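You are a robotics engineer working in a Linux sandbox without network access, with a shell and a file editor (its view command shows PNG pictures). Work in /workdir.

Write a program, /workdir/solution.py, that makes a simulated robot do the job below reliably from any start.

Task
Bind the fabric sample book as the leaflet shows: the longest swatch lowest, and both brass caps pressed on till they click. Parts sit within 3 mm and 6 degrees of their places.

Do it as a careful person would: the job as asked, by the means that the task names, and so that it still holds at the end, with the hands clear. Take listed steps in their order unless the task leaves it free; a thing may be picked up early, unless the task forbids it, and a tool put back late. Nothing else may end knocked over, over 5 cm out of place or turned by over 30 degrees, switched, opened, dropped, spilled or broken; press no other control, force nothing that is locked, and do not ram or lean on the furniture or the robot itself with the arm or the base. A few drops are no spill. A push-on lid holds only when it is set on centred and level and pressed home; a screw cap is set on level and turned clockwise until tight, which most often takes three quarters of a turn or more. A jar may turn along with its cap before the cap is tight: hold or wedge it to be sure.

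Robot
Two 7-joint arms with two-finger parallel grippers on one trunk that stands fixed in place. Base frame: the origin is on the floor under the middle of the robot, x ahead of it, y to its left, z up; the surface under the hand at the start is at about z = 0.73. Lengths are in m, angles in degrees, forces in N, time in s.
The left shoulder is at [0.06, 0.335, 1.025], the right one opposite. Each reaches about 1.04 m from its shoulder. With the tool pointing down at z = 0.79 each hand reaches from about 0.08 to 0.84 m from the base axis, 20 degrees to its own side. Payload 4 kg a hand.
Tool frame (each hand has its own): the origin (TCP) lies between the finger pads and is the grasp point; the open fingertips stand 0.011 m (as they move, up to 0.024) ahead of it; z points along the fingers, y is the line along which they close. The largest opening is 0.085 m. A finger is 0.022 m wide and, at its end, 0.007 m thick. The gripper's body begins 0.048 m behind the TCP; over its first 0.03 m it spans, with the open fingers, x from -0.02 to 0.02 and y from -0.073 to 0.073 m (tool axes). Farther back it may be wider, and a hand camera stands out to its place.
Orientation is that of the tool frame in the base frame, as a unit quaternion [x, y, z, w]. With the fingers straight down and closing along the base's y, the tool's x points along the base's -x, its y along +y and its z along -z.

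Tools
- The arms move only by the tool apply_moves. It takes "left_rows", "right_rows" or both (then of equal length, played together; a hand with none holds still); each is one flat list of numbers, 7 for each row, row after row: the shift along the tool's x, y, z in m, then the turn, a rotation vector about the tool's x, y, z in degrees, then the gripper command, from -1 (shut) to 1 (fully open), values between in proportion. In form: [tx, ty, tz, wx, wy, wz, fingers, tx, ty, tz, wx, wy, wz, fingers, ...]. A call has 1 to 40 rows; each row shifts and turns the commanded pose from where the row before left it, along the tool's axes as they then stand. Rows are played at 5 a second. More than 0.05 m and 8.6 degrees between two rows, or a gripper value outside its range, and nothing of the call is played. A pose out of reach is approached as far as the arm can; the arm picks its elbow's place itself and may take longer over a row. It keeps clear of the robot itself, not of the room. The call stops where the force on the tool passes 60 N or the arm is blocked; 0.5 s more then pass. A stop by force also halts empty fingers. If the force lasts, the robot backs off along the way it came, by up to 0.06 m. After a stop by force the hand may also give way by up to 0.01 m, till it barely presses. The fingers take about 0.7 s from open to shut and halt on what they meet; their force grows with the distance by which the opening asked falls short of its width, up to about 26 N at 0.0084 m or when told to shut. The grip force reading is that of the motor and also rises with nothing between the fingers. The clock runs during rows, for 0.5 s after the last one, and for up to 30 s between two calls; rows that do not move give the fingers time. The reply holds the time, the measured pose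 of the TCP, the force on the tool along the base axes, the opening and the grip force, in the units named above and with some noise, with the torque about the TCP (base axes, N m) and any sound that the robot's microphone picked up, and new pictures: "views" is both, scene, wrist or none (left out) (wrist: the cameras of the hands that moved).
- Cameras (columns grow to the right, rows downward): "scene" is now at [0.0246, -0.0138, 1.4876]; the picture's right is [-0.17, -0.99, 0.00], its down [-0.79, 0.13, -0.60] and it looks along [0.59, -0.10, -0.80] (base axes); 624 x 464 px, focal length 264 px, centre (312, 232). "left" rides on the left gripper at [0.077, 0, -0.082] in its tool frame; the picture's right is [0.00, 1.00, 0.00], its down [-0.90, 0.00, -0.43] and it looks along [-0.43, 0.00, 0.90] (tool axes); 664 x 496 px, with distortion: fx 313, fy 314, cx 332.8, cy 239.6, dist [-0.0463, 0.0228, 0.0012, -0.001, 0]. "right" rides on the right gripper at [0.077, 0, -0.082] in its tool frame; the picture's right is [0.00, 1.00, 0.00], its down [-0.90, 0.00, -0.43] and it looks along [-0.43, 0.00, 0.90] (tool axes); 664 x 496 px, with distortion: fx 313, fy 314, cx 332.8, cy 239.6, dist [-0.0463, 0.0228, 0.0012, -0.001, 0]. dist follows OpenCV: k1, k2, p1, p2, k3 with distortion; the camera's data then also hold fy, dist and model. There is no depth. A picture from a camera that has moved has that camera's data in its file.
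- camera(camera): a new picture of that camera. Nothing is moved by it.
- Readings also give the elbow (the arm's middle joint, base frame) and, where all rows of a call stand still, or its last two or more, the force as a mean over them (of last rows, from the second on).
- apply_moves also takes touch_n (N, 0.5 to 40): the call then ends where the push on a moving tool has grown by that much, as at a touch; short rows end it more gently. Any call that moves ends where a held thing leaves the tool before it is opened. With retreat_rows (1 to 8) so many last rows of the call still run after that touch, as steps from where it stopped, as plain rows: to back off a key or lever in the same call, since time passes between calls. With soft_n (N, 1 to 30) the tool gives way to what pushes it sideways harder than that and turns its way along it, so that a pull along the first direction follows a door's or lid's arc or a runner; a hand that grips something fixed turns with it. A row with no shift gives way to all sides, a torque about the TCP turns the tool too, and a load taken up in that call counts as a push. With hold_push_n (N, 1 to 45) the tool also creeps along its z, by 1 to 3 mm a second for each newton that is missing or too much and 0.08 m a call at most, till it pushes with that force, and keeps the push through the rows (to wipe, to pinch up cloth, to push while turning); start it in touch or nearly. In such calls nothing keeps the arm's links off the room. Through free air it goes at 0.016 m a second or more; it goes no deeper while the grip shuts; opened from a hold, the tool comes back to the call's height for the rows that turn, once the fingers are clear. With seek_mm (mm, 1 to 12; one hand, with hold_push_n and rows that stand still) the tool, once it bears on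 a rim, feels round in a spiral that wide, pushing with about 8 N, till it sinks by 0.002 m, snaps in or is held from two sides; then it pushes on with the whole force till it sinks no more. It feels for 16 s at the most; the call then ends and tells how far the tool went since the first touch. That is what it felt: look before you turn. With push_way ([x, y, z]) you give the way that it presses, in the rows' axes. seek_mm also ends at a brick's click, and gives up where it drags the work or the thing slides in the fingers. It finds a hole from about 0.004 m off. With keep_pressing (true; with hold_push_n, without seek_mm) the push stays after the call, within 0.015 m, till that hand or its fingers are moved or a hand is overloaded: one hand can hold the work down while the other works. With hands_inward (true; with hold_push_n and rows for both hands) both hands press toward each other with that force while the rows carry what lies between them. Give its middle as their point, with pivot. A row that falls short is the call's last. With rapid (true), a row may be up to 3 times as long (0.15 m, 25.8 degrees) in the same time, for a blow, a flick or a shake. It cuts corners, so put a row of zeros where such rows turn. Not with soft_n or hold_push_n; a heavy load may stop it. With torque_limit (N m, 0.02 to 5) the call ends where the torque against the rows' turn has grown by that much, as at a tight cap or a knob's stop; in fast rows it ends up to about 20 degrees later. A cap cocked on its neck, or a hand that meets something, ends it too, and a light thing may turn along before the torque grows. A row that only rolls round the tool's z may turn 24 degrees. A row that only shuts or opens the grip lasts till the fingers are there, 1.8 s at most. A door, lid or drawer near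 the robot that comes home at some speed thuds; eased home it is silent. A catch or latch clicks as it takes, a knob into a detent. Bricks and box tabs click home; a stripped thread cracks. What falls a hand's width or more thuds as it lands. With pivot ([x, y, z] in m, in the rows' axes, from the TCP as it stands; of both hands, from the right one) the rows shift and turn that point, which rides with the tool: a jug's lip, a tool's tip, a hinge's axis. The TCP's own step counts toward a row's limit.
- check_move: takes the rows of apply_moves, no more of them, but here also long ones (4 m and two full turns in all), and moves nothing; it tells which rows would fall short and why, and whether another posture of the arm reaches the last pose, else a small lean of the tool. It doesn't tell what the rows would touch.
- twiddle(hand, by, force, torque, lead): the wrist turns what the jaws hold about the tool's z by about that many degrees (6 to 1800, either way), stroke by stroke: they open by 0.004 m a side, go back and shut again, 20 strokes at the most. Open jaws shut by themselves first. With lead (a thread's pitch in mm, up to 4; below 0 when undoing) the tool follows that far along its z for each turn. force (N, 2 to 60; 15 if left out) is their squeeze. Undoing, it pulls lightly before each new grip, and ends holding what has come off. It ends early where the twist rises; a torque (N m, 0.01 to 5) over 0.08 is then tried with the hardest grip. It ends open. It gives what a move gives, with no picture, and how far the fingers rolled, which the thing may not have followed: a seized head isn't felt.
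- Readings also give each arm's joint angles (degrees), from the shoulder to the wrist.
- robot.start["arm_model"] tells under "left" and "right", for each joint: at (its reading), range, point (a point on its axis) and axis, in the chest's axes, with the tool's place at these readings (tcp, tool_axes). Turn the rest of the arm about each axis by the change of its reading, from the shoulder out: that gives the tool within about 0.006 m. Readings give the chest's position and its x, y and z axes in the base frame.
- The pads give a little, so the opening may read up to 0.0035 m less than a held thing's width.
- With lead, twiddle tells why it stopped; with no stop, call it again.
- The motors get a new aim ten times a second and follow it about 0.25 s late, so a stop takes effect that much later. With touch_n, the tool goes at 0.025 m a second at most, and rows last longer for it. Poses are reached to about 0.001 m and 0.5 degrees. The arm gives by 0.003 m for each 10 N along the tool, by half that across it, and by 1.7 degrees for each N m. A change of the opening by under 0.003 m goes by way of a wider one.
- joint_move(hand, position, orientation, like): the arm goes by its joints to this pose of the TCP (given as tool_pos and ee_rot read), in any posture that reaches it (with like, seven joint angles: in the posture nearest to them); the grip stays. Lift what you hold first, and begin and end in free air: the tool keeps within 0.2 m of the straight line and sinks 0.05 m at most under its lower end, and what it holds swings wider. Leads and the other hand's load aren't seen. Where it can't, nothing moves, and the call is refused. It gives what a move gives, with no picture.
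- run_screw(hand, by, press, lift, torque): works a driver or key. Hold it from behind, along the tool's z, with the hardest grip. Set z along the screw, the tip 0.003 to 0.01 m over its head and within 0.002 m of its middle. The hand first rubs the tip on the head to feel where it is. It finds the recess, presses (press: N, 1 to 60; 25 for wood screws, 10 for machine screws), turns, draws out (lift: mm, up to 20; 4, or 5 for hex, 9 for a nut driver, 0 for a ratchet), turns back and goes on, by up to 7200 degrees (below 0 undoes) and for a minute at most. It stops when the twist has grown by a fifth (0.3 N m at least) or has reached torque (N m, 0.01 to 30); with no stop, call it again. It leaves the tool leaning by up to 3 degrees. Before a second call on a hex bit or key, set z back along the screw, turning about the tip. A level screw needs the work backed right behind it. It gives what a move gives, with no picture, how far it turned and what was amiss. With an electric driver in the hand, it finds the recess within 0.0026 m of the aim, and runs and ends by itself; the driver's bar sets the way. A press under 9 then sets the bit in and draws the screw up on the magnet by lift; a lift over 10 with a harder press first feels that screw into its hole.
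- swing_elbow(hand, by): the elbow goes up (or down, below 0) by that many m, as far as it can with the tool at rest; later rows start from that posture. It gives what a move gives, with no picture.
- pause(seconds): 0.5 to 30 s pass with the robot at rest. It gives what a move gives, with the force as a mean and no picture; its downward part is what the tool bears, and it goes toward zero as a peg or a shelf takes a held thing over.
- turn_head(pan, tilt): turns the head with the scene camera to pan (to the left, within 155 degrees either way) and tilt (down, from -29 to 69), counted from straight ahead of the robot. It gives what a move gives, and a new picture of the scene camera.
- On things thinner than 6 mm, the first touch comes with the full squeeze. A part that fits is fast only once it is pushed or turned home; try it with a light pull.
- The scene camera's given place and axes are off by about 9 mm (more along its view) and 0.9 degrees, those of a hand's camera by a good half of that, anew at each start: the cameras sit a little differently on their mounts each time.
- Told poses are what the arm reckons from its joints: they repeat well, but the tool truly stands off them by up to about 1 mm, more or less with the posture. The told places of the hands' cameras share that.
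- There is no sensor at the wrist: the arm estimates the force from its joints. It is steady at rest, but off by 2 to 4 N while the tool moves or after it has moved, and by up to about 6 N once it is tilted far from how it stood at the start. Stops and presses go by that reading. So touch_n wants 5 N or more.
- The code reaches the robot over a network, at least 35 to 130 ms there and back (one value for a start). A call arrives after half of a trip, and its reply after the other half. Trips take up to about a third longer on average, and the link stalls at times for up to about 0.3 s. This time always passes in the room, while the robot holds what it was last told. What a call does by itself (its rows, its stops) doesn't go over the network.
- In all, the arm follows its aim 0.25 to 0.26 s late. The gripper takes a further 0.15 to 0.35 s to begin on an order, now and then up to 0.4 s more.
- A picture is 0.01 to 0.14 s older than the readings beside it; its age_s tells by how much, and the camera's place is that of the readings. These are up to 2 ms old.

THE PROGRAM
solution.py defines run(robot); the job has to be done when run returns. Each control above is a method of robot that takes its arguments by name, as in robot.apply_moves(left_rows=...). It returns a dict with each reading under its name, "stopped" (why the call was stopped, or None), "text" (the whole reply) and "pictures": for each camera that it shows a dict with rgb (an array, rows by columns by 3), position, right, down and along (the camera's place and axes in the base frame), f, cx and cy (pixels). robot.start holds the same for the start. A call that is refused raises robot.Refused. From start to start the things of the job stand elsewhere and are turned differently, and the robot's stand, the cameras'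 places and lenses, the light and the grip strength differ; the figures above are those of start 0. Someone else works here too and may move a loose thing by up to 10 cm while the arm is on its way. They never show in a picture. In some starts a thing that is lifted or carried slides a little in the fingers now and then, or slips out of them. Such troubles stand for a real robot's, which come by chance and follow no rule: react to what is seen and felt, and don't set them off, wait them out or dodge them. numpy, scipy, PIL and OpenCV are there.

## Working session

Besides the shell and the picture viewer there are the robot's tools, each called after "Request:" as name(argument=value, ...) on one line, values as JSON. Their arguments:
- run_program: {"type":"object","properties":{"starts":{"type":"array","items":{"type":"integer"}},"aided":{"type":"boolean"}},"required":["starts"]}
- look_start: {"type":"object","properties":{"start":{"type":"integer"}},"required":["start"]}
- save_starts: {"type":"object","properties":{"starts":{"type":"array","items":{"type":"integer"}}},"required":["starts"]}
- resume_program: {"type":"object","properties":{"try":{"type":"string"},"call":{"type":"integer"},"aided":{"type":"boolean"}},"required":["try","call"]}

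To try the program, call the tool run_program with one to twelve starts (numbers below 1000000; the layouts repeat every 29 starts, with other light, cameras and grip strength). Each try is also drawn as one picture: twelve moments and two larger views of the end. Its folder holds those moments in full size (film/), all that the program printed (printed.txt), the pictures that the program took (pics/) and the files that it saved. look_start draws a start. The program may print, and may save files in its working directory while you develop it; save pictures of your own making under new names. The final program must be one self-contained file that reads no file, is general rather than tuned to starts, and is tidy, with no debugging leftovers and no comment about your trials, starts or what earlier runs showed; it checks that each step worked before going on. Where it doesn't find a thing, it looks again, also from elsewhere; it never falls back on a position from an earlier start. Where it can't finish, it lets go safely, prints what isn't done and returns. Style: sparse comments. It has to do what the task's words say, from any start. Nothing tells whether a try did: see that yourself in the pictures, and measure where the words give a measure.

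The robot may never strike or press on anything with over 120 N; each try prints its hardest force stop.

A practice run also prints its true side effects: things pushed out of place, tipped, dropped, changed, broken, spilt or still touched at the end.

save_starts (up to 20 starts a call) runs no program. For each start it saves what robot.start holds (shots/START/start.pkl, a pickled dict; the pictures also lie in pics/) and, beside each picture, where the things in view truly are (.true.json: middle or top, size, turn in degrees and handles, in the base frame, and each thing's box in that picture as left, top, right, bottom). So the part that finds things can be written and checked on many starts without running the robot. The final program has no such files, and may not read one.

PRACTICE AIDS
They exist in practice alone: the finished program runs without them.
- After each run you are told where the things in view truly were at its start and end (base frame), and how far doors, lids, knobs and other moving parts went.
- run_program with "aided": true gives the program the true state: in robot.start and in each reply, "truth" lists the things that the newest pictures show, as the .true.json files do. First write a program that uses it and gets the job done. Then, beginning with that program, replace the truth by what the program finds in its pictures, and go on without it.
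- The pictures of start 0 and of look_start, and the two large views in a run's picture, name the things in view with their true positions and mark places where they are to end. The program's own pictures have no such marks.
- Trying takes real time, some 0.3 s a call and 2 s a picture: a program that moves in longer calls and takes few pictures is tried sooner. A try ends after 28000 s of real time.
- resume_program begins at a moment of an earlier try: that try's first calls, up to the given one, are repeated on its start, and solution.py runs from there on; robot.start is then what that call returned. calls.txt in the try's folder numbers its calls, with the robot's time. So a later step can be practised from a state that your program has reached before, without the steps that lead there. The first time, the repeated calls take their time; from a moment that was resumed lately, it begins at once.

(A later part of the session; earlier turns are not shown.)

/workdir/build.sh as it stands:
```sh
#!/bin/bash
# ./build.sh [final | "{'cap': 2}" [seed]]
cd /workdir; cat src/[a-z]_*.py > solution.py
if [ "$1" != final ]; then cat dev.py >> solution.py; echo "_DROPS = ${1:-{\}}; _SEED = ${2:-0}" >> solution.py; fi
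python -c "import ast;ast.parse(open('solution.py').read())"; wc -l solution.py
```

```bash
cd /workdir && cat src/h_job.py; cat dev.py
```

```text
class Binder:
    def __init__(self, robot):
        self.hands = [Hand(robot, "left"), Hand(robot, "right")]
        self.hand, self.calibrated = self.hands[0], []
        self.board = None
        self.lying, self.homes, self.places = {}, {}, []
        self.fixtures = np.zeros((0, 3))
        self.stack, self.capped, self.clicks = [], set(), 0
        self.grasp, self.tried, self.troubled = None, [], False

    def bind(self):
        self.survey()
        for part in LAYERS:
            self.insist(f"put the {part.name} on the posts", self.lay, part)
            self.stack.append(part)
        for index in range(len(HOLES)):
            self.insist("press a cap on till it clicks", self.cap, index)
        if self.heard("pop"):
            for index in range(len(HOLES)):
                self.insist("press a loosened cap home", self.tighten, index)
        self.finish()

    def insist(self, what, step, subject):
        self.tried = []
        for attempt in range(8):
            try:
                return step(subject, attempt)
            except Trouble as trouble:
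                print(f"Trying again to {what}: {trouble}.")
                self.troubled = True
                self.make_safe()
        raise Trouble(f"could not {what}")

    def heard(self, *sounds):
        return sum(sound in sounds for hand in self.hands for sound in hand.heard)

    def use(self, hand):
        for other in self.hands:
            if other is not hand:
                other.park()
        self.hand = hand
        return hand

    def finish(self):
        self.make_safe()
        with contextlib.suppress(Trouble):
            if self.board is not None:
                self.hand.travel(self.hand.viewpoint(self.board[:3, 3], 0.38, 0, 40), within=0.01)

    # Finding things

    def survey(self):
        for hand in self.hands:
            hand.park()
        for hand in self.hands:
            self.use(hand)
            views, sights, solved = self.look_round(hand)
            self.adopt(hand, views, *solved)
            self.calibrated.append(hand)
            self.adopt(hand, views, *(calibrate(sights, self.touch_board(hand), 0.2 * MM) or solved))
        self.homes = {part: self.lying[part][0] for part in LAYERS if self.lying.get(part)}
        self.places = list(self.lying.get(CAP, []))
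        # The ribs of the rests run under the layers, and the leaflet leans back just beyond the kit.
        ribs = [carry(pose, grid(np.arange(part.back - 0.05, part.front + 0.05, 0.004), (-RIBS_HALF, RIBS_HALF), [0]))
                for part, pose in self.homes.items()]
        far = max(rim_points(part, pose)[:, 0].max() for part, pose in self.solids())
        leaflet = grid([far + 0.022], np.arange(-0.45, 0.45, 0.012), np.arange(0.01, 0.2, 0.02))
        self.fixtures = np.vstack(ribs + [leaflet + np.outer(leaflet[:, 2], [0.4, 0, 0]) + UP * self.hand.table])

    def look_round(self, hand):
        """Views the headers on this arm's side from enough directions to calibrate its camera."""
        views, sights = [], []
        for index, (heading, lean, distance) in enumerate(SURVEY + SURVEY):
            headers = np.array([sight.pose[:3, 3] for sight in sights])
            if len(headers) > 1:
                side = headers[headers[:, 1] * hand.outward > (headers[:, 1] * hand.outward).max() - 0.12]
                middle = (side.min(0) + side.max(0)) / 2
            else:
                middle = np.array([0.6, (0.05, 0.2, -0.1)[index % 3] * hand.outward, hand.table])
            heading *= hand.outward
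            pose = hand.viewpoint(carry(frame(middle, heading), [-0.06, 0, 0]), distance, heading, lean)
            if hand.strain(pose) < 1:
                hand.travel(pose, 0.0)
                views.append(hand.look())
                sights += sight_headers(views[-1], hand.table)
                solved = len(views) > 5 and calibrate(sights, hand.table, 5 * MM)
                if solved:
                    return views, sights, solved
        raise Trouble("the swatches were not found")

    def adopt(self, hand, views, mount, white, table):
        hand.mount, hand.white, hand.table = mount, white, table
        for view in views:
            view.white = white
            view.set_mount(mount)
            self.take_in(view, [BOARD, BAR, CAP] + SWATCHES)

    def touch_board(self, hand):
        """The table's height as this arm feels it on the empty board."""
        felt = [hand.table]
        for _ in range(3):
            if self.board is None:
                self.search(BOARD)
            self.look_at_book()
            pose = self.pressing_pose(self.use(hand), carry(self.board, [-0.09, 0, 0]), 0)
            hand.travel(pose, 0.0)
            touched = hand.feel(shifted(pose, -UP * 8 * MM)) > 1.5 * MM
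            height = hand.lowest(hand.pose) + BOARD.low
            hand.rise()
            if touched and min(abs(height - other) for other in felt) < 2.5 * MM:
                return height
            felt += [height] if touched else []
        return hand.table

    def take_in(self, view, parts):
        """Notes where the view shows these parts, and gives those that it shows."""
        table, seen = self.hand.table, []
        if BOARD in parts:
            for found in sorted(see_boards(view, table, self.capped), key=lambda item: item.score)[-1:]:
                self.board = found.pose
                seen.append(BOARD)
        sights = [(CAP, found) for found in see_caps(view, table, self.troubled)] if CAP in parts else []
        sights += [(BAR, see_bar(view, table))] if BAR in parts else []
        wanted = [part for part in parts if part in SWATCHES]
        if wanted:
            sights += see_swatches(view, table)
        if len(wanted) == 1:
            sights.append((wanted[0], see_fallen_swatch(view, table, wanted[0])))
        for part, found in sorted((sight for sight in sights if sight[1]), key=lambda sight: sight[1].score):
            if part not in self.stack and not self.is_of_book(view, part, found.pose):
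                self.remember(part, self.resting(view, part, found))
                seen.append(part)
        return seen

    def solids(self):
        """All known things with their poses."""
        things = [(part, pose) for part, poses in self.lying.items() for pose in poses]
        if self.board is not None:
            things += [(part, shifted(self.board, UP * level * SWATCHES[0].high)) for level, part in enumerate(self.stack)]
            things.append((BOARD, self.board))
        return things

    def supports(self, part, pose):
        """The heights of the things that lie under the part's middle."""
        tops = []
        for other, place in self.solids():
            x, y, z = middle_of(part, inverse(place) @ pose)
            if other is not part and other.back < x < other.front and abs(y) < other.half and z > other.high - 3 * MM:
                tops.append(place[2, 3] + other.high)
        return sorted(tops)

    def resting(self, view, part, found):
        table = self.hand.table
        return levelled(view, part, found, self.supports(part, found.pose)[-1:] or [table, table + REST_HEIGHT])

    def is_of_book(self, view, part, pose):
        """Whether a sight is really one of the posts, of a cap on them, or of the board's end."""
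        if self.board is None or part in SWATCHES:
            return False
        if part is BAR:
            return pose[2, 3] < self.board[2, 3] and abs(carry(inverse(self.board), pose[:3, 3])[1]) < 0.02 \
                and BOARD.back < carry(inverse(self.board), pose[:3, 3])[0] < BOARD.front
        posts = carry(self.board, np.vstack([HOLES + UP * z for z in np.linspace(0, POST_HEIGHT, 7)]))
        return min(np.linalg.norm(view.raised(middle_of(CAP, pose), post[2]) - post) for post in posts) < 7 * MM

    def remember(self, part, pose):
        self.forget(part, pose)
        self.lying[part].insert(0, pose)

    def forget(self, part, pose):
        self.lying[part] = [other for other in self.lying.get(part, []) if part is CAP
                            and np.linalg.norm((middle_of(CAP, other) - middle_of(CAP, pose))[:2]) > 14 * MM]

    def search(self, part):
        """Looks for the part, first around the working hand, then over the whole bench."""
        here = carry(self.hand.pose, [0, 0, 0]) * [1, 1, 0]
        spots = [(here * [0, 1, 0] + [np.clip(here[0], 0.45, 0.70), 0, 0], 0.27)]
        spots += [(spot, 0.28) for spot in sorted(grid((0.47, 0.66), (-0.24, 0, 0.24), [0]), key=lambda s: np.linalg.norm(s - here))]
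        for heading, lean in ((0, 25), (50, 20), (-50, 20)):
            for spot, distance in spots:
                poses = [(hand, hand.viewpoint(spot + UP * hand.table, distance, heading, lean)) for hand in self.calibrated]
                hand, pose = min(poses, key=lambda item: item[0].strain(item[1]) + 0.5 * (item[0] is not self.hand))
                if hand.strain(pose) < 1:
                    self.use(hand).travel(pose, 0.085)
                    if part in self.take_in(hand.look(), [part, BOARD]):
                        return
        raise Trouble(f"the {part.name} was not found")

    def examine_cap(self, pose):
        """Looks at a strayed cap from several sides, to tell how high it lies and which way up."""
        middle, obstacles = middle_of(CAP, pose), self.obstacles()
        rounds = []
        for hand in self.calibrated:
            poses = [hand.above(hand.viewpoint(middle, 0.2, heading * hand.outward, lean)) for heading, lean in EXAMINATION]
            rounds.append((hand, [pose for pose in poses if hand.strain(pose) < 1 and clearance(pose, 0.085, 0.085, obstacles) > 0]))
        hand, poses = max(rounds, key=lambda item: len(item[1]) + 0.5 * (item[0] is self.hand))
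        views = []
        for viewpoint in poses:
            self.use(hand).travel(viewpoint, 0.085)
            views.append(hand.look())
        return see_strayed_cap(views, middle, hand.table)

    def find_posts(self, view, capped=None):
        found = fit_posts(view, self.board, self.capped if capped is None else capped)
        if found:
            tips = view.raised(carry(found.pose, UP * POST_HEIGHT), self.hand.table - BOARD.low + POST_HEIGHT)
            self.board = frame(tips - UP * POST_HEIGHT, yaw_of(found.pose))
        return found is not None

    def view_of_book(self):
        poses = [(hand, hand.viewpoint(carry(self.board, [-0.012, 0, 0.03]), 0.16, heading, lean))
                 for hand in self.calibrated for heading in (yaw_of(self.board), 0) for lean in (22, 32, 42)]
        hand, pose = min(poses, key=lambda item: 3 * item[0].strain(item[1]) + (item[0] is not self.hand))
        self.use(hand).travel(pose, 0.07)
        return hand.look()

    def look_at_book(self):
        """A view of the posts from above, wherever the board now is."""
        for _ in range(3):
            view = self.view_of_book()
            if self.find_posts(view):
                return view
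            if not self.take_in(view, [BOARD]):
                self.search(BOARD)
        raise Trouble("the posts were not found")

    # Picking up and putting down

    def seat(self, index=None):
        """Where the next layer, or the cap of this post, belongs."""
        return self.board @ frame(UP * sum(part.high for part in self.stack) + (0 if index is None else HOLES[index]))

    def obstacles(self):
        points = [self.fixtures] + [rim_points(part, pose) for part, pose in self.solids()]
        for index, hole in enumerate(HOLES):
            radius, top = (CAP.half, 0.053) if index in self.capped else (0.003, POST_HEIGHT)
            points.append(carry(self.board, hole + circle(radius, 8) + UP * top))
        return np.vstack(points)

    def plan(self, part, pose, seat):
        """The fingers reach under a part on its own rest, and stay above what a strayed one may lie on."""
        if part is CAP or tilt_of(pose) > 0 or self.supports(part, pose):
            depth = -1.5 * MM if part in SWATCHES else -2 * MM
        elif part in self.homes and gap(self.homes[part], pose) < 6 * MM:
            depth = 3 * MM if part in SWATCHES else 1 * MM
        else:
            depth = 0.0
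        return choose_grasp(self.hands, part, pose, depth, seat, self.obstacles(), self.tried)

    def locate(self, part):
        """Takes the next known pose of the part, after a search if need be. A fallen cap is stood up first."""
        for _ in range(8):
            if not self.lying.get(part):
                self.search(part)
            pose = self.lying[part][0]
            self.forget(part, pose)
            if part is CAP and self.troubled:
                pose = self.examine_cap(pose)
                if pose is None:
                    continue
                self.forget(CAP, pose)
                if tilt_of(pose) > 30:
                    self.turn_over(pose)
                    continue
            return pose
        raise Trouble(f"the {part.name} could not be made ready to take")

    def turn_over(self, pose):
        places = [place for place in self.places if not self.supports(CAP, shifted(place, UP))
                  and all(gap(place, other) > 0.025 for other in self.lying[CAP])]
        grasp, release = choose_turnover(self.hands, pose, places or [frame(pose[:3, 3])], self.obstacles(), self.tried)
        hand = self.use(grasp.hand)
        hand.travel(grasp.tool, grasp.opening)
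        self.grab(grasp)
        release = shifted(release, UP * (hand.table - carry(release, corners_of(CAP))[:, 2].min()))
        hand.travel(self.carrying(release))
        self.set_down(release)
        self.remember(CAP, release)

    def approach(self, part, seat):
        """Goes over the part until a fresh picture shows it where the grasp expects it."""
        for _ in range(6):
            pose = self.locate(part)
            grasp = self.plan(part, pose, seat)
            hand = self.use(grasp.hand)
            hand.travel(grasp.tool, grasp.opening)
            view = hand.look()
            guesses = [shifted(pose, view.raised(pose[:3, 3], pose[2, 3] + rise) - pose[:3, 3])
                       for rise in ([0] if part is CAP else [0, 0.006, -0.006, 0.012, -0.012])]
            found = refit(view, part, guesses, slack(3, 0.5, 1, 1) if part is CAP else slack(3, 4, 1 if part is BAR else 4, 3))
            if not found or found.score < (0.6 if part is BAR else 0.7):
                self.take_in(view, [part])
                continue
            seen = self.resting(view, part, found)
            self.remember(part, seen)
            if gap(seen, pose) < 4 * MM and angle_between(seen, pose) < 4:
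                change = seen @ inverse(pose)
                return grasp._replace(lying=change @ grasp.lying, tool=change @ grasp.tool)
        raise Trouble(f"the {part.name} could not be made out from close by")

    def grab(self, grasp):
        """Feels its way down to the grasp and closes the fingers."""
        hand, part = grasp.hand, grasp.part
< truncated lines 304-314 >
...5 * MM:
            hand.set_fingers(grasp.opening)
            raise Trouble(f"the fingers did not get the {part.name}")
        hand.load, hand.held = part, inverse(hand.pose) @ grasp.lying
        self.forget(part, grasp.lying)
        self.tried.pop()

    def see_load(self, view):
        """Measures how the part now sits in the fingers; it may have slid along them or tipped."""
        hand, part = self.hand, self.hand.load
        pivot = frame([0, 0, finger_reach(hand.width) - 8 * MM])
        slides = sorted(grid((0, -0.006, 0.006, -0.012, 0.012), (0, -12, 12, -25, 25), (0, -0.006, 0.006)),
                        key=lambda slide: np.linalg.norm(slide * [1, 0.0005, 1]))
        guesses = [view.tool @ pivot @ frame([x, 0, z], turn=Rotation.from_euler("y", pitch, degrees=True))
                   @ inverse(pivot) @ hand.held for x, pitch, z in slides]
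        found = refit(view, part, guesses, slack(3, 1, 2, 1) if part is CAP else slack(3, 3, 2 if part is BAR else 5, 2))
        if not found:
            raise Trouble(f"the {part.name} was not seen in the fingers")
        found = steadied(view, part, found, guesses[0], 5 if part in SWATCHES else 2)
        before, hand.held = hand.held, inverse(view.tool) @ found.pose
        view.paint(view.clear, carry(found.pose, corners_of(part)))
        return gap(before, hand.held), angle_between(before, hand.held)

    def carrying(self, pose):
        """The tool's pose that brings its load to this pose; a slight tilt is left as it is."""
        hand = self.hand
        tool = pose @ inverse(hand.held)
        heading, lean, roll = hand.angles(tool)
        turn = frame(turn=attitude(heading, lean, np.sign(roll) * max(abs(roll) - 3, 0)))
        return shifted(turn, pose[:3, 3] - carry(turn, hand.held[:3, 3]))

    def set_down(self, pose):
        """Lowers the load onto the level of this pose, opens and rises."""
        hand, part = self.hand, self.hand.load
        tool = self.carrying(pose)
        tool = shifted(tool, UP * (carry(pose, corners_of(part))[:, 2].min() + 1 * MM - hand.lowest(tool)))
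        if hand.feel(tool, 9) > 5 * MM:
            hand.wriggle()
            hand.feel(tool, 9)
        hand.let_go(2 * part.half + (6 if part is CAP else 12) * MM)
        hand.rise()

    def make_safe(self):
        """Puts back what the hand holds, and lifts the hand clear."""
        hand = self.hand
        try:
            if hand.load:
                part, place = hand.load, self.grasp.lying
                if part in LAYERS and tilt_of(place) > 0:
                    place = self.homes.get(part, frame(place[:3, 3], yaw_of(place)))
                hand.travel(self.carrying(place))
                self.set_down(place)
                self.remember(part, place)
            hand.rise()
        except Trouble as trouble:
            print(f"While making room: {trouble}.")

    # Binding

    def line_up(self, seat_of):
        """Stops short of the posts, where one picture shows both them and the load, then goes over them."""
        hand = self.hand
        for _ in range(4):
            expected = seat_of()
            hand.travel(self.carrying(expected @ frame([-0.03, 0, 0])))
            view = hand.look()
            _, tipped = self.see_load(view)
            if not self.find_posts(view):
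                if not self.take_in(view, [BOARD]):
                    self.make_safe()
                    self.search(BOARD)
                    raise Trouble("the board had moved")
            elif tipped < 8 and gap(expected, seat_of()) < 6 * MM:
                over = frame([*seat_of()[:2, 3], self.board[2, 3] + POST_HEIGHT + 5 * MM], yaw_of(seat_of()))
                hand.move(self.carrying(over), 0.6 * MM, 0.02)
                return over
        raise Trouble(f"the {hand.load.name} could not be lined up with the posts")

    def enter(self, seat_of, depth):
        """Lowers the load until the posts are in it."""
        hand = self.hand
        for _ in range(4):
            over = self.line_up(seat_of)
            hand.feel(self.carrying(shifted(over, -UP * (5 * MM + depth))), 9)
            before = hand.held
            slid, tipped = self.see_load(hand.look())
            if slid < 2 * MM and tipped < 4:
                hand.held = before
            off = (hand.pose @ hand.held - over)[:3, 3]
            if np.linalg.norm(off[:2]) < 2.2 * MM or off[2] < -8 * MM:
                return
            print(f"The {hand.load.name} missed the post; lining it up again.")
        raise Trouble(f"the {hand.load.name} did not go onto the post")

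    def misfit(self, view, part):
        """How far the part stands above its seat on the posts; None if it is not on them."""
        seat = self.seat()
        found = refit(view, part, [shifted(seat, UP * rise) for rise in (0, 0.006, 0.012, 0.02)], slack(2, 4, 4, 2))
        if not found:
            return None
        off = inverse(seat) @ found.pose
        return off[2, 3] if np.linalg.norm(off[:2, 3]) < 2.5 * MM and abs(yaw_of(off)) < 4 else None

    def is_seated(self, part):
        """Looks whether the part lies on the stack, and feels if that is in doubt."""
        view = self.view_of_book()
        if not self.find_posts(view):
            if part in self.take_in(view, [part]):
                return False
            view = self.look_at_book()
        rise = self.misfit(view, part)
        if rise is None:
            self.take_in(view, [part])
            return False
        if rise > 2.5 * MM:
            rise = self.push(carry(self.seat(), [-0.02 if part is not BAR else 0, 0, part.high]), rise, 8)
        return rise < 2.5 * MM

    def lay(self, part, attempt):
        if attempt and not self.lying.get(part) and self.is_seated(part):
            return
        self.grab(self.approach(part, self.seat()))
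        self.enter(self.seat, 7 * MM)
        self.set_down(self.seat())
        if not self.is_seated(part):
            raise Trouble("it does not lie on the stack")

    def pressing_pose(self, hand, point, heading):
        """The shut fingers, as upright as the arm's reach allows, with their lowest edge on the point."""
        poses = []
        for lean in range(0, 46, 5):
            turn = frame(turn=attitude(heading, lean))
            poses.append(shifted(turn, point - carry(turn, [-0.011 * min(lean / 5, 0.9), 0, finger_reach(0)])))
        return min(poses, key=lambda pose: hand.strain(pose) + hand.angles(pose)[1] / 100)

    def push(self, point, rise, force):
        """Presses on the point with shut fingers; gives how far above it they stayed."""
        hand = self.hand
        pose = self.pressing_pose(hand, point, wrap(yaw_of(self.board), 180))
        hand.travel(pose, 0.0)
        hand.move(shifted(pose, UP * (rise + 5 * MM)), 0.7 * MM, 0.02)
        hand.feel(pose)
        hand.press(force)
        rise = hand.lowest(hand.pose) - point[2]
        hand.rise()
        return rise

    def has_cap(self, index):
        """Looks whether a cap sits on this post."""
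        self.capped = self.capped - {index}
        for _ in range(2):
            view = self.view_of_book()
            for capped in (self.capped | {index}, self.capped):
                if self.find_posts(view, capped):
                    self.capped = capped
                    self.take_in(view, [CAP])
                    return index in capped
            if not self.take_in(view, [BOARD]):
                self.search(BOARD)
        raise Trouble("the posts were not found")

    def cap(self, index, attempt):
        def seat_of():
            return frame(self.seat(index)[:3, 3], wrap(yaw_of(self.board), 180))

        if not (attempt and self.has_cap(index)):
            self.grab(self.approach(CAP, seat_of()))
            hand = self.hand
            self.clicks = self.heard("snap", "click")
            self.enter(seat_of, 5 * MM)
            hand.press(15)
            hand.let_go(2 * CAP.half + 6 * MM)
            hand.rise()
        for force in (20, 28, 36):
            if not self.has_cap(index):
                raise Trouble("the cap is not on its post")
            if self.heard("snap", "click") > self.clicks:
                return
            self.push(carry(seat_of(), UP * CAP.high), 3 * MM, force)
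        raise Trouble("no click was heard")

    def tighten(self, index, _):
        if self.has_cap(index):
            self.push(carry(self.seat(index), UP * CAP.high), 3 * MM, 25)
        else:
            self.cap(index, 0)


# How an arm looks at the swatches first: heading, lean and the camera's distance.
SURVEY = [(0, 25, 0.36), (-80, 15, 0.27), (-35, 38, 0.24), (0, 12, 0.22), (40, 30, 0.30), (80, 20, 0.25),
          (0, 40, 0.28), (-55, 10, 0.32), (25, 10, 0.26)]
# How it looks at a strayed cap: heading and lean.
EXAMINATION = [(0, 25), (0, 58), (-70, 58), (-70, -5), (0, -5)]


def run(robot):
    binder = Binder(robot)
    try:
        binder.bind()
        print("The book is bound.")
    except Trouble as trouble:
        print(f"Not finished: {trouble}.")
        binder.finish()


# ---- development logging ----
import pickle as _pk, time as _tm
_T = {"n": 0, "truth": {}}
_LOG = open("log.txt", "w", buffering=1)
_print = print
def _log(*a): _print(*a, file=_LOG)
def print(*a): _print(*a); _log(*a)
def _d(P):
    return f"{np.round(P[:3, 3] * 1000, 1)} {np.round(rotation(P).as_euler('ZYX', degrees=True), 1)}"
class _Robot:
    def __init__(s, r): s.r = r; s.start = r.start; s.Refused = r.Refused; s.calls = 0
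    def apply_moves(s, **k):
        o = s.r.apply_moves(**k); s.calls += 1
        h = "left" if "left_rows" in k else "right"
        ex = [l for l in o["text"].splitlines() if l.startswith("heard") or "short" in l]
        if o["stopped"] or ex or "hold_push_n" in k:
            _log(f"  [{s.calls}] {h} stop={'TOUCH' if 'as was asked' in (o['stopped'] or '') else (o['stopped'] or '')[:110]} {[e[:150] for e in ex]} at {o[h + '_tool_pos']} F={o[h + '_force']} w={o[h + '_gripper_width']}")
        _T["clock"] = o["clock"]
        return o
    def joint_move(s, **k):
        s.calls += 1; _log("  JOINT_MOVE", k["hand"]); return s.r.joint_move(**k)
    def camera(s, **k):
        o = s.r.camera(**k); s.calls += 1; _T["last"] = o.get("truth", []); _T["call"] = s.calls
        for t in _T["last"]:
            old = _T["truth"].setdefault(t["name"], [])
            c = np.array(t["centre"])
            if not any(np.linalg.norm(c - q) < 0.006 for q in old):
                if len(old) >= (2 if "post cap" in t["name"] or "rest" in t["name"] else 1) and c[2] < 0.775 and "adopt" in _T: _log("  MOVED", t["name"], old[-1], "->", c, t["yaw"] + 90, t.get("tilt"))
                old.append(c)
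        return o
_look = Hand.look
def look(self):
    v = _look(self); _T["n"] += 1
    import inspect
    who = inspect.stack()[1].function
    ok, jpg = cv2.imencode(".png", np.asarray(v.picture["rgb"]))
    _pk.dump(dict(pic={k: x for k, x in v.picture.items() if k != "rgb"}, png=jpg, tool=v.tool, width=v.width, mount=self.mount, white=self.white, table=self.table, truth=_T["last"], held=self.held, load=self.load and self.load.name, who=who), open(f"v{_T['n']:03d}.pkl", "wb"))
    _log(f" v{_T['n']} [{_T['call']}] {self.side} {who} t={_T['clock']}")
    return v
Hand.look = look
def _wrap(cls, name, show):
    f = getattr(cls, name)
    def g(self, *a, **k):
        r = f(self, *a, **k); _T[name] = 1; _log("   ", name, show(self, r, *a)); return r
    setattr(cls, name, g)
def _tr(key):
    return [(t["centre"], t["yaw"] + 90, t.get("tilt")) for t in _T["last"] if key.split()[-1 if "swatch" not in key else 0] in t["name"] and "leg" not in t["name"]]
_wrap(Binder, "adopt", lambda s, r, h, v, m, w, t: f"{h.side} {np.round(m[:3]*1000,1)} {np.round(np.degrees(m[3:]),2)} table {t:.4f} known {[(p.name.split()[0], len(x)) for p, x in s.lying.items()]} board {s.board is not None and _d(s.board)}")
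_wrap(Binder, "approach", lambda s, r, p, se: f"{p.name} {r.hand.side} {_d(r.lying)} ang {np.round(r.hand.angles(r.tool))} open {r.opening:.3f} truth {_tr(p.name)}")
_wrap(Binder, "see_load", lambda s, r, v: f"slid {r[0]*1000:.1f} tipped {r[1]:.1f} at {_d(v.tool @ s.hand.held)} truth {_tr(s.hand.load.name)}")
_wrap(Binder, "find_posts", lambda s, r, v, *a: f"{r} {a} {_d(s.board)}")
_wrap(Binder, "misfit", lambda s, r, v, p: f"{r if r is None else round(r*1000,1)}")
_wrap(Hand, "feel", lambda s, r, g, *a: f"short {r*1000:.1f} off {np.round((s.pose - g)[:2, 3]*1000, 1)}")
_wrap(Binder, "push", lambda s, r, *a: f"{r*1000:.1f}")
_sf = Hand.set_fingers
def set_fingers(self, o):
    w = self.width; _sf(self, o)
    if o < w: _log(f"    shut to {o:.4f}: {self.width}")
Hand.set_fingers = set_fingers
_run = run
def run(robot):
    np.set_printoptions(suppress=True)
    t0 = _tm.process_time(); r = _Robot(robot)
    _run(r); print("calls", r.calls, "pictures", _T["n"], "cpu", round(_tm.process_time() - t0), "clock", _T["clock"])

# ---- practice: let go of the load at a random moment of the carry ----
_DROPS = {}
_RNG = np.random.default_rng(0)
_play, _line_up = Hand.play, Binder.line_up
def line_up(self, seat_of):
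    key = (self.hand.load.name, len(self.capped))
    left = _T.setdefault("drops", {}).setdefault(key, _DROPS.get(key[0].split()[-1], 0))
    _T["drop"] = None
    if left > 0 and _RNG.random() < left:
        _T["drops"][key] -= 1
        _T["drop"] = int(_RNG.choice([0, 1, 1, 1, 1, 1, 2]))
    elif left < 1: _T["drops"][key] = 0
    try: return _line_up(self, seat_of)
    finally: _T["drop"] = None
def play(self, rows, **o):
    if self.load and _T.get("drop") is not None and not o:
        _T["drop"] -= 1
        if _T["drop"] < 0:
            _T["drop"] = None
            k = int(_RNG.integers(0, len(rows)))
            f = [2 * (self.opening if i < k else 2 * self.load.half + 0.012) / 0.085 - 1 for i in range(len(rows) + 2)]
            rows = list(rows) + [np.zeros(6)] * 2
            self.note(self.robot.apply_moves(**{self.side + "_rows": [float(v) for r, g in zip(rows, f) for v in (*r, g)]}))
            name, self.load, self.opening = self.load.name, None, self.width
            raise Trouble(f"PRACTICE drop of the {name} in row {k} of {len(rows) - 2}")
    return _play(self, rows, **o)
Hand.play, Binder.line_up = play, line_up
def _mouth(P): return f"mid {np.round(middle_of(CAP, P) * 1000, 1)} tilt {tilt_of(P):.0f} mouth {np.degrees(np.arctan2(-P[1, 2], -P[0, 2])):.0f}"
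_wrap(Binder, "examine_cap", lambda s, r, p: f"{r is not None and _mouth(r)} truth {_tr('post cap')}")
_ct = choose_turnover
def choose_turnover(*a):
    g, P = _ct(*a); _log(f"    turnover {g.hand.side} pick {np.round(g.hand.angles(g.tool))} open {g.opening:.3f} release {np.round(g.hand.angles(P @ inverse(g.lying) @ g.tool))} {_mouth(P)}"); return g, P
_run2 = run
def run(robot):
    global _RNG
    _RNG = np.random.default_rng(int(np.asarray(robot.start["pictures"]["left"]["rgb"]).sum()) + _SEED)
    _run2(robot)
```

```bash
cd /workdir && ./build.sh final && sed -n 296,318p src/h_job.py && cat exam.py off.py t17.py
```

```text
1508 solution.py
            if gap(seen, pose) < 4 * MM and angle_between(seen, pose) < 4:
                change = seen @ inverse(pose)
                return grasp._replace(lying=change @ grasp.lying, tool=change @ grasp.tool)
        raise Trouble(f"the {part.name} could not be made out from close by")

    def grab(self, grasp):
        """Feels its way down to the grasp and closes the fingers."""
        hand, part = grasp.hand, grasp.part
        self.grasp = grasp
        self.tried.append(grasp.tool)
        self.remember(part, grasp.lying)
        near = shifted(grasp.tool, UP * 18 * MM)
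        if hand.pose[2, 3] > near[2, 3] and hand.feel(near, 10) > 12 * MM:
            raise Trouble(f"the hand met something on its way to the {part.name}")
        hand.move(near, 1 * MM, 0.02)
        if hand.feel(grasp.tool) > 4 * MM:
            raise Trouble(f"the fingers met something beside the {part.name}")
        hand.set_fingers(2 * part.half - 4 * MM if part in SWATCHES else 0.0)
        if not hand.grips(part) or hand.width > 2 * part.half + 2.5 * MM:
            hand.set_fingers(grasp.opening)
            raise Trouble(f"the fingers did not get the {part.name}")
        hand.load, hand.held = part, inverse(hand.pose) @ grasp.lying
        self.forget(part, grasp.lying)
from off import *
import re,os
def sets(pattern):
    out=[]
    for d in sorted(glob.glob('runs/'+pattern)):
        run=os.path.basename(d); ns=[]
        for l in open(d+'/log.txt'):
            m=re.match(r' v(\d+) \[\d+\] \w+ (\w+)',l)
            if m: ns=ns+[int(m[1])] if m[2]=='examine_cap' else []
            elif l.strip().startswith('examine_cap') and ns: out.append((run,ns)); ns=[]
            elif l.startswith('Trying'): ns=[]
    return out
def aim(vs):
    L=[(v.eye,v.eye+v.pose[:3,2]) for v in vs[:1]]
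    return vs[0].eye+vs[0].pose[:3,2]*0.2
def truth(vs):
    a=aim(vs); T=[t for v in vs for t in v.d['truth'] if 'post cap' in t['name'] and np.linalg.norm(np.array(t['centre'][:2])-a[:2])<0.02]
    return min(T,key=lambda t:np.linalg.norm(np.array(t['centre'][:2])-a[:2])) if T else None
def crop(v,c,half=24,scale=4):
    p=v.project(np.array(c)); M=np.array([[scale,0,(half-p[0])*scale],[0,scale,(half-p[1])*scale]],float)
    return cv2.warpAffine(bgr(v),M,(2*half*scale,2*half*scale),flags=cv2.INTER_CUBIC)
import pickle,glob,numpy as np,cv2,sys,types,json
from scipy.spatial.transform import Rotation
from mont import mont
from tr import things
S=types.ModuleType('S')
exec(compile(''.join(open(f).read() for f in sorted(glob.glob('/workdir/src/[a-z]_*.py'))),'S','exec'),S.__dict__)
def startview(s,h):
    st=pickle.load(open(f'shots/{s}/start.pkl','rb'))
    return S.View(st['pictures'][h],S.frame(st[h+'_tool_pos'],turn=Rotation.from_quat(st[h+'_ee_rot'])),st[h+'_gripper_width'],np.zeros(6),np.array([.1,0,-.12]))
def oldview(f,mount=np.zeros(6)):
    o=pickle.load(open(f,'rb')); p=list(o['pictures'].values())[0]
    return S.View(p,S.frame(o['tool'][0],turn=Rotation.from_quat(o['tool'][1])),o['width'],mount)
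def truepose(t):
    a=t['yaw']+90; c=np.array(t['centre'],float)
    if 'swatch' in t['name']: return S.frame(c,a)@S.frame([t['size'][1]/2-0.013,0,-0.002])
    if 'board' in t['name']: return S.frame(c,a)@S.frame([0.07,0,-0.018])
    if 'bar' in t['name']: return S.frame(c,a)@S.frame([0,0,-0.004])
    return S.frame(c,a)@S.frame([0,0,-0.0063])
def bgr(v): return np.ascontiguousarray(v.picture['rgb'][:,:,::-1])
def overlay(v,pose,outlines,centre=None,half=30,scale=8,reach=1.5,img=None):
    im=bgr(v) if img is None else img
    c=v.project(pose[:3,3]) if centre is None else v.project(np.array(centre))
    M=np.array([[scale,0,(half-c[0])*scale],[0,scale,(half-c[1])*scale]],float)
    out=cv2.warpAffine(im,M,(2*half*scale,2*half*scale),flags=cv2.INTER_CUBIC)
    for o in outlines:
        pts,n,e,st=S.seek_edges(v,pose,o,reach*0.001)
        if not len(pts): continue
        for a,b,s in zip(v.project(S.carry(pose,pts)),e,st):
            cv2.circle(out,tuple(np.round(M@[*a,1]).astype(int)),2,(0,255,0),-1)
            if s>0.25: cv2.circle(out,tuple(np.round(M@[*b,1]).astype(int)),1,(0,0,255),-1)
    return out
def loadv(run,n):
    d=pickle.load(open((glob.glob(f'/workdir/runs/{run}/v{n:03d}.pkl')+glob.glob(f'/workdir/runs/{run}_*/v{n:03d}.pkl'))[0],'rb')); p=dict(d['pic']); p['rgb']=cv2.imdecode(d['png'],1)
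    v=S.View(p,d['tool'],d['width'],d['mount'],d.get('white',{'012_start2':np.array([.15,0,-.22]),'012_start11':np.array([.13,0,-.23])}.get(run,np.array([.11,0,-.11])))); v.d=d; return v
def part(name): return [p for p in S.LAYERS+[S.CAP,S.BOARD] if name in p.name][0]
def dd(P): return f"{np.round(P[:3,3]*1000,1)} {np.round(Rotation.from_matrix(P[:3,:3]).as_euler('ZYX',degrees=True),1)}"
np.set_printoptions(suppress=True)
from exam import *
ims=[]
for run,ns in (('016_start30',range(73,78)),('016_start30',range(90,95)),('016_start60',range(95,99)),('016_start60',range(111,115)),('016_start4',range(114,119)),('016_start90',range(83,88))):
    vs=[loadv(run,n) for n in ns]; t=truth(vs); c=t['centre'] if t else [.6114,.072,.751]
    row=[crop(v,c) for v in vs]; row+=[0*row[0]]*(5-len(row))
    cv2.putText(row[0],f"{run[9:]}:{ns[0]} t{t and t.get('tilt')}",(2,14),0,0.5,(0,255,0),1); ims+=row
mont(ims,5,'v/a.png')
m=pickle.load(open('shots/4/start.pkl','rb'))['arm_model']
for s in m: print(s, m[s].keys() if hasattr(m[s],'keys') else type(m[s]))
print(m['right'])
```

Request:
run_program(starts=[101,102,103,104])

```text
start 101: the program ran to its end; ended at 441 s after 287 calls; force stops 0; side effects: none; picture: runs/017_start101/film.png
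truly, at the start (base frame, m): sample book back board middle [0.73, -0.018, 0.76], turned -77.0 degrees; blue twill swatch middle [0.7, -0.123, 0.744], turned -90.0 degrees; yellow tweed swatch middle [0.74, 0.166, 0.744], turned -90.0 degrees; green velvet swatch middle [0.558, -0.199, 0.744], turned -90.0 degrees; pink linen swatch middle [0.583, 0.09, 0.744], turned -90.0 degrees; grey wool swatch middle [0.575, 0.166, 0.744], turned -90.0 degrees; red canvas swatch middle [0.698, -0.199, 0.744], turned -90.0 degrees; teal corduroy swatch middle [0.538, -0.123, 0.744], turned -90.0 degrees; sample book clamp bar middle [0.7, 0.09, 0.746], turned -90.0 degrees; brass post cap middle [0.53, 0.031, 0.736], turned 176.0 degrees; brass post cap middle [0.493, 0.003, 0.736], turned 138.0 degrees; ribbed card rest middle [0.638, -0.161, 0.736], turned -90.0 degrees; black screw foot middle [0.715, -0.435, 0.841], turned -90.0 degrees; ribbed card rest middle [0.67, 0.128, 0.736], turned -90.0 degrees; grey leg baluster middle [0.715, -0.435, 0.796], turned -90.0 degrees; new beech bobbin middle [0.775, -0.305, 0.742], turned -90.0 degrees
truly, at the end (base frame, m): sample book back board middle [0.733, -0.016, 0.76], turned -78.0 degrees; blue twill swatch middle [0.736, -0.015, 0.744], turned -78.0 degrees; yellow tweed swatch middle [0.744, -0.014, 0.749], turned -78.0 degrees; green velvet swatch middle [0.752, -0.012, 0.753], turned -78.0 degrees; pink linen swatch middle [0.76, -0.01, 0.758], turned -78.0 degrees; grey wool swatch middle [0.769, -0.008, 0.762], turned -78.0 degrees; red canvas swatch middle [0.777, -0.006, 0.767], turned -78.0 degrees; teal corduroy swatch middle [0.786, -0.005, 0.771], turned -78.0 degrees; sample book clamp bar middle [0.802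, -0.001, 0.777], turned -78.0 degrees; brass post cap middle [0.805, -0.016, 0.789], turned -172.0 degrees; brass post cap middle [0.798, 0.014, 0.789], turned 153.0 degrees; ribbed card rest middle [0.67, 0.128, 0.736], turned -90.0 degrees; sample book leaflet middle [0.942, 0.002, 0.863], turned -90.0 degrees; ribbed card rest middle [0.638, -0.161, 0.736], turned -90.0 degrees; new beech bobbin middle [0.775, -0.305, 0.742], turned -90.0 degrees
Trying again to put the blue swatch on the posts: the blue swatch was not seen in the fingers.
The book is bound.

start 102: the program ran to its end; ended at 348 s after 233 calls; force stops 0; side effects: none; picture: runs/017_start102/film.png
truly, at the start (base frame, m): sample book back board middle [0.719, 0.067, 0.76], turned -92.0 degrees; blue twill swatch middle [0.757, -0.027, 0.744], turned -90.0 degrees; yellow tweed swatch middle [0.777, 0.232, 0.744], turned -89.0 degrees; green velvet swatch middle [0.615, -0.103, 0.744], turned -90.0 degrees; pink linen swatch middle [0.622, 0.152, 0.744], turned -89.0 degrees; grey wool swatch middle [0.612, 0.228, 0.744], turned -89.0 degrees; red canvas swatch middle [0.755, -0.103, 0.744], turned -90.0 degrees; teal corduroy swatch middle [0.595, -0.027, 0.744], turned -90.0 degrees; sample book clamp bar middle [0.739, 0.155, 0.746], turned -89.0 degrees; brass post cap middle [0.642, -0.186, 0.736], turned -1.0 degrees; brass post cap middle [0.54, 0.077, 0.736], turned -150.0 degrees; ribbed card rest middle [0.695, -0.065, 0.736], turned -90.0 degrees; ribbed card rest middle [0.708, 0.192, 0.736], turned -89.0 degrees; black screw foot middle [0.765, -0.385, 0.841], turned -90.0 degrees; brass leg ferrule middle [0.765, -0.385, 0.826], turned -90.0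 degrees; white leg bead middle [0.765, -0.385, 0.815], turned -90.0 degrees
truly, at the end (base frame, m): sample book back board middle [0.724, 0.068, 0.76], turned -91.0 degrees; blue twill swatch middle [0.727, 0.068, 0.744], turned -92.0 degrees; yellow tweed swatch middle [0.736, 0.068, 0.749], turned -92.0 degrees; green velvet swatch middle [0.744, 0.068, 0.753], turned -92.0 degrees; pink linen swatch middle [0.753, 0.068, 0.758], turned -92.0 degrees; grey wool swatch middle [0.761, 0.067, 0.762], turned -92.0 degrees; red canvas swatch middle [0.769, 0.067, 0.767], turned -92.0 degrees; teal corduroy swatch middle [0.778, 0.067, 0.771], turned -92.0 degrees; sample book clamp bar middle [0.794, 0.067, 0.777], turned -92.0 degrees; brass post cap middle [0.794, 0.082, 0.789], turned 19.0 degrees; brass post cap middle [0.793, 0.052, 0.789], turned -149.0 degrees; ribbed card rest middle [0.695, -0.065, 0.736], turned -90.0 degrees; ribbed card rest middle [0.708, 0.192, 0.736], turned -89.0 degrees; sample book leaflet middle [0.992, 0.052, 0.863], turned -90.0 degrees; black screw foot middle [0.765, -0.385, 0.841], turned -90.0 degrees; white leg bead middle [0.765, -0.385, 0.815], turned -90.0 degrees
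The book is bound.

start 103: the program ran to its end; ended at 356 s after 233 calls; force stops 0; side effects: none; picture: runs/017_start103/film.png
truly, at the start (base frame, m): sample book back board middle [0.611, -0.051, 0.76], turned -90.0 degrees; blue twill swatch middle [0.615, -0.147, 0.744], turned -85.0 degrees; yellow tweed swatch middle [0.621, 0.119, 0.744], turned -90.0 degrees; green velvet swatch middle [0.479, -0.234, 0.744], turned -85.0 degrees; pink linen swatch middle [0.464, 0.043, 0.744], turned -90.0 degrees; grey wool swatch middle [0.456, 0.119, 0.744], turned -90.0 degrees; red canvas swatch middle [0.619, -0.222, 0.744], turned -85.0 degrees; teal corduroy swatch middle [0.453, -0.16, 0.744], turned -85.0 degrees; sample book clamp bar middle [0.581, 0.043, 0.746], turned -90.0 degrees; brass post cap middle [0.498, -0.337, 0.736], turned -32.0 degrees; brass post cap middle [0.459, 0.171, 0.736], turned -83.0 degrees; ribbed card rest middle [0.556, -0.19, 0.736], turned -85.0 degrees; ribbed card rest middle [0.551, 0.081, 0.736], turned -90.0 degrees; new beech bobbin middle [0.675, -0.355, 0.742], turned -90.0 degrees; black screw foot middle [0.615, -0.485, 0.841], turned -90.0 degrees; brass leg ferrule middle [0.615, -0.485, 0.826], turned -90.0 degrees
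truly, at the end (base frame, m): sample book back board middle [0.615, -0.049, 0.76], turned -89.0 degrees; blue twill swatch middle [0.618, -0.048, 0.744], turned -89.0 degrees; yellow tweed swatch middle [0.626, -0.048, 0.749], turned -89.0 degrees; green velvet swatch middle [0.635, -0.048, 0.753], turned -89.0 degrees; pink linen swatch middle [0.643, -0.048, 0.758], turned -89.0 degrees; grey wool swatch middle [0.652, -0.047, 0.762], turned -89.0 degrees; red canvas swatch middle [0.66, -0.047, 0.767], turned -89.0 degrees; teal corduroy swatch middle [0.669, -0.047, 0.771], turned -89.0 degrees; sample book clamp bar middle [0.685, -0.047, 0.777], turned -89.0 degrees; brass post cap middle [0.684, -0.032, 0.789], turned 9.0 degrees; brass post cap middle [0.685, -0.062, 0.789], turned -102.0 degrees; black screw foot middle [0.615, -0.485, 0.841], turned -90.0 degrees; brass leg ferrule middle [0.615, -0.485, 0.826], turned -90.0 degrees; white leg bead middle [0.615, -0.485, 0.815], turned -90.0 degrees; grey leg baluster middle [0.615, -0.485, 0.796], turned -90.0 degrees; dark leg collar middle [0.615, -0.485, 0.778], turned -90.0 degrees
The book is bound.

start 104: the program ran to its end; ended at 349 s after 244 calls; force stops 0; side effects: none; picture: runs/017_start104/film.png
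truly, at the start (base frame, m): sample book back board middle [0.642, -0.014, 0.76], turned -100.0 degrees; blue twill swatch middle [0.668, -0.107, 0.744], turned -90.0 degrees; yellow tweed swatch middle [0.691, 0.164, 0.744], turned -88.0 degrees; green velvet swatch middle [0.526, -0.182, 0.744], turned -90.0 degrees; pink linen swatch middle [0.537, 0.082, 0.744], turned -88.0 degrees; grey wool swatch middle [0.526, 0.157, 0.744], turned -88.0 degrees; red canvas swatch middle [0.666, -0.183, 0.744], turned -90.0 degrees; teal corduroy swatch middle [0.506, -0.106, 0.744], turned -90.0 degrees; sample book clamp bar middle [0.654, 0.087, 0.746], turned -88.0 degrees; brass post cap middle [0.479, 0.027, 0.736], turned -176.0 degrees; brass post cap middle [0.521, 0.01, 0.736], turned -26.0 degrees; ribbed card rest middle [0.606, -0.145, 0.736], turned -90.0 degrees; ribbed card rest middle [0.622, 0.123, 0.736], turned -88.0 degrees; black screw foot middle [0.665, -0.435, 0.841], turned -90.0 degrees; brass leg ferrule middle [0.665, -0.435, 0.826], turned -90.0 degrees; white leg bead middle [0.665, -0.435, 0.815], turned -90.0 degrees
truly, at the end (base frame, m): sample book back board middle [0.646, -0.013, 0.76], turned -100.0 degrees; blue twill swatch middle [0.649, -0.014, 0.744], turned -100.0 degrees; yellow tweed swatch middle [0.657, -0.015, 0.749], turned -100.0 degrees; green velvet swatch middle [0.666, -0.017, 0.753], turned -100.0 degrees; pink linen swatch middle [0.674, -0.018, 0.758], turned -100.0 degrees; grey wool swatch middle [0.682, -0.02, 0.762], turned -100.0 degrees; red canvas swatch middle [0.691, -0.021, 0.767], turned -100.0 degrees; teal corduroy swatch middle [0.698, -0.023, 0.771], turned -100.0 degrees; sample book clamp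 bar middle [0.714, -0.025, 0.777], turned -100.0 degrees; brass post cap middle [0.712, -0.04, 0.789], turned 171.0 degrees; brass post cap middle [0.717, -0.011, 0.789], turned -43.0 degrees; black screw foot middle [0.665, -0.435, 0.841], turned -90.0 degrees; ribbed card rest middle [0.606, -0.145, 0.736], turned -90.0 degrees; grey leg baluster middle [0.665, -0.435, 0.796], turned -90.0 degrees; ribbed card rest middle [0.622, 0.123, 0.736], turned -88.0 degrees; dark leg collar middle [0.665, -0.435, 0.778], turned -90.0 degrees
The book is bound.
```

View /workdir/runs/017_start101/film.png

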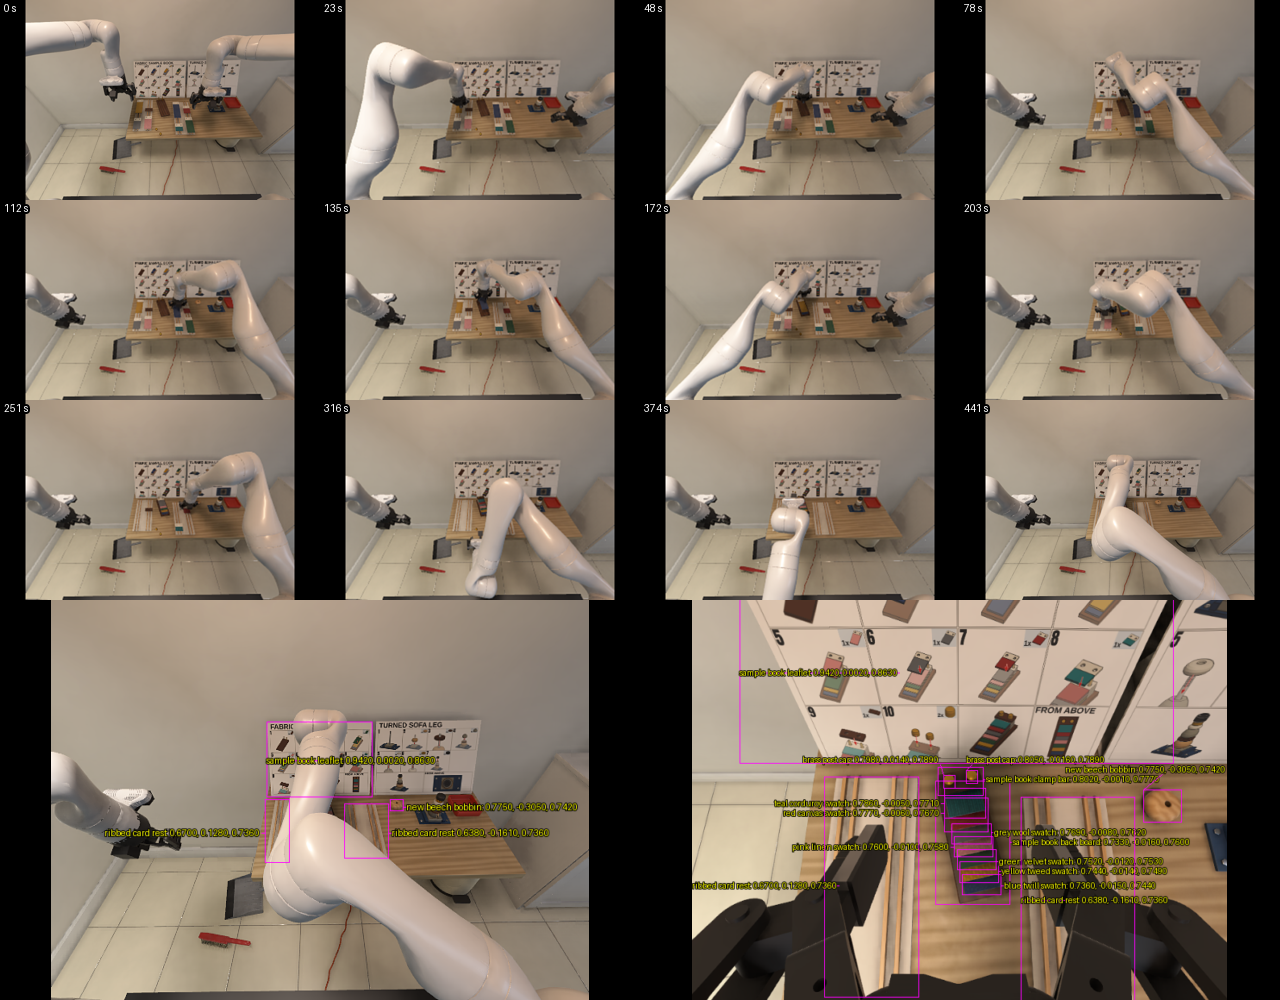

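```bash
cd /workdir && cp solution.py v/solution_017.py && cp -r src v/src_017 && ls runs/017_start101 runs/017_start101/pics | head -90 && sed -n 1,90p runs/017_start101/calls.txt | cut -c1-150
```

```text
runs/017_start101:
calls.txt
film
film.png
pics
printed.txt
solution.py

runs/017_start101/pics:
000_left.json
000_left.png
000_right.json
000_right.png
000_scene.json
000_scene.png
006_left.json
006_left.png
009_left.json
009_left.png
011_left.json
011_left.png
014_left.json
014_left.png
016_left.json
016_left.png
018_left.json
018_left.png
022_left.json
022_left.png
030_right.json
030_right.png
033_right.json
033_right.png
035_right.json
035_right.png
038_right.json
038_right.png
040_right.json
040_right.png
043_right.json
043_right.png
046_right.json
046_right.png
053_right.json
053_right.png
061_right.json
061_right.png
068_right.json
068_right.png
076_right.json
076_right.png
083_right.json
083_right.png
089_right.json
089_right.png
093_left.json
093_left.png
101_left.json
101_left.png
105_left.json
105_left.png
111_left.json
111_left.png
114_right.json
114_right.png
122_right.json
122_right.png
129_right.json
129_right.png
134_right.json
134_right.png
137_right.json
137_right.png
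144_right.json
144_right.png
151_right.json
151_right.png
156_right.json
156_right.png
158_right.json
158_right.png
161_right.json
161_right.png
168_right.json
168_right.png
172_right.json
172_right.png
177_right.json
177_right.png
179_right.json
1 5.8 s apply_moves
2 11.8 s apply_moves
3 14.4 s apply_moves
4 14.5 s camera
5 17.9 s apply_moves
6 18.0 s camera
7 20.8 s apply_moves
8 20.8 s camera
9 23.3 s apply_moves
10 23.4 s camera
11 25.9 s apply_moves
12 26.0 s camera
13 28.3 s apply_moves
14 28.4 s camera
15 41.5 s apply_moves
16 41.6 s camera
17 43.2 s apply_moves
18 46.5 s apply_moves
19 47.9 s apply_moves
20 60.6 s apply_moves
21 63.4 s apply_moves
22 63.5 s camera
23 67.0 s apply_moves
24 67.0 s camera
25 69.9 s apply_moves
26 70.0 s camera
27 72.5 s apply_moves
28 72.6 s camera
29 75.2 s apply_moves
30 75.3 s camera
31 77.7 s apply_moves
32 77.7 s camera
33 89.8 s apply_moves
34 89.9 s camera
35 91.5 s apply_moves
36 94.8 s apply_moves
37 96.2 s apply_moves
38 106.2 s apply_moves
39 106.3 s camera
40 108.6 s apply_moves
41 109.6 s apply_moves
42 110.9 s apply_moves
43 112.1 s apply_moves
44 113.5 s apply_moves
45 114.9 s apply_moves
46 115.0 s camera
47 117.0 s apply_moves
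48 119.8 s apply_moves
49 121.0 s apply_moves
50 122.4 s apply_moves
51 123.9 s apply_moves
52 124.0 s camera
53 126.1 s apply_moves
54 127.1 s apply_moves
55 128.4 s apply_moves
56 130.3 s apply_moves
57 131.7 s apply_moves
58 133.2 s apply_moves
59 133.3 s camera
60 135.0 s apply_moves
61 136.0 s apply_moves
62 137.0 s apply_moves
63 137.9 s apply_moves
64 139.0 s apply_moves
65 139.1 s camera
66 141.5 s apply_moves
67 142.7 s apply_moves
68 144.1 s apply_moves
69 145.4 s apply_moves
70 145.5 s camera
71 149.1 s apply_moves
72 152.5 s apply_moves
73 152.6 s camera
74 155.0 s apply_moves
75 155.9 s apply_moves
76 157.2 s apply_moves
77 158.4 s apply_moves
78 160.0 s apply_moves
79 162.5 s apply_moves
80 162.6 s camera
81 164.6 s apply_moves
82 165.6 s apply_moves
83 166.6 s apply_moves
84 166.7 s camera
85 169.0 s apply_moves
86 170.7 s apply_moves
87 172.1 s apply_moves
88 173.3 s apply_moves
89 173.3 s camera
90 177.0 s apply_moves
```

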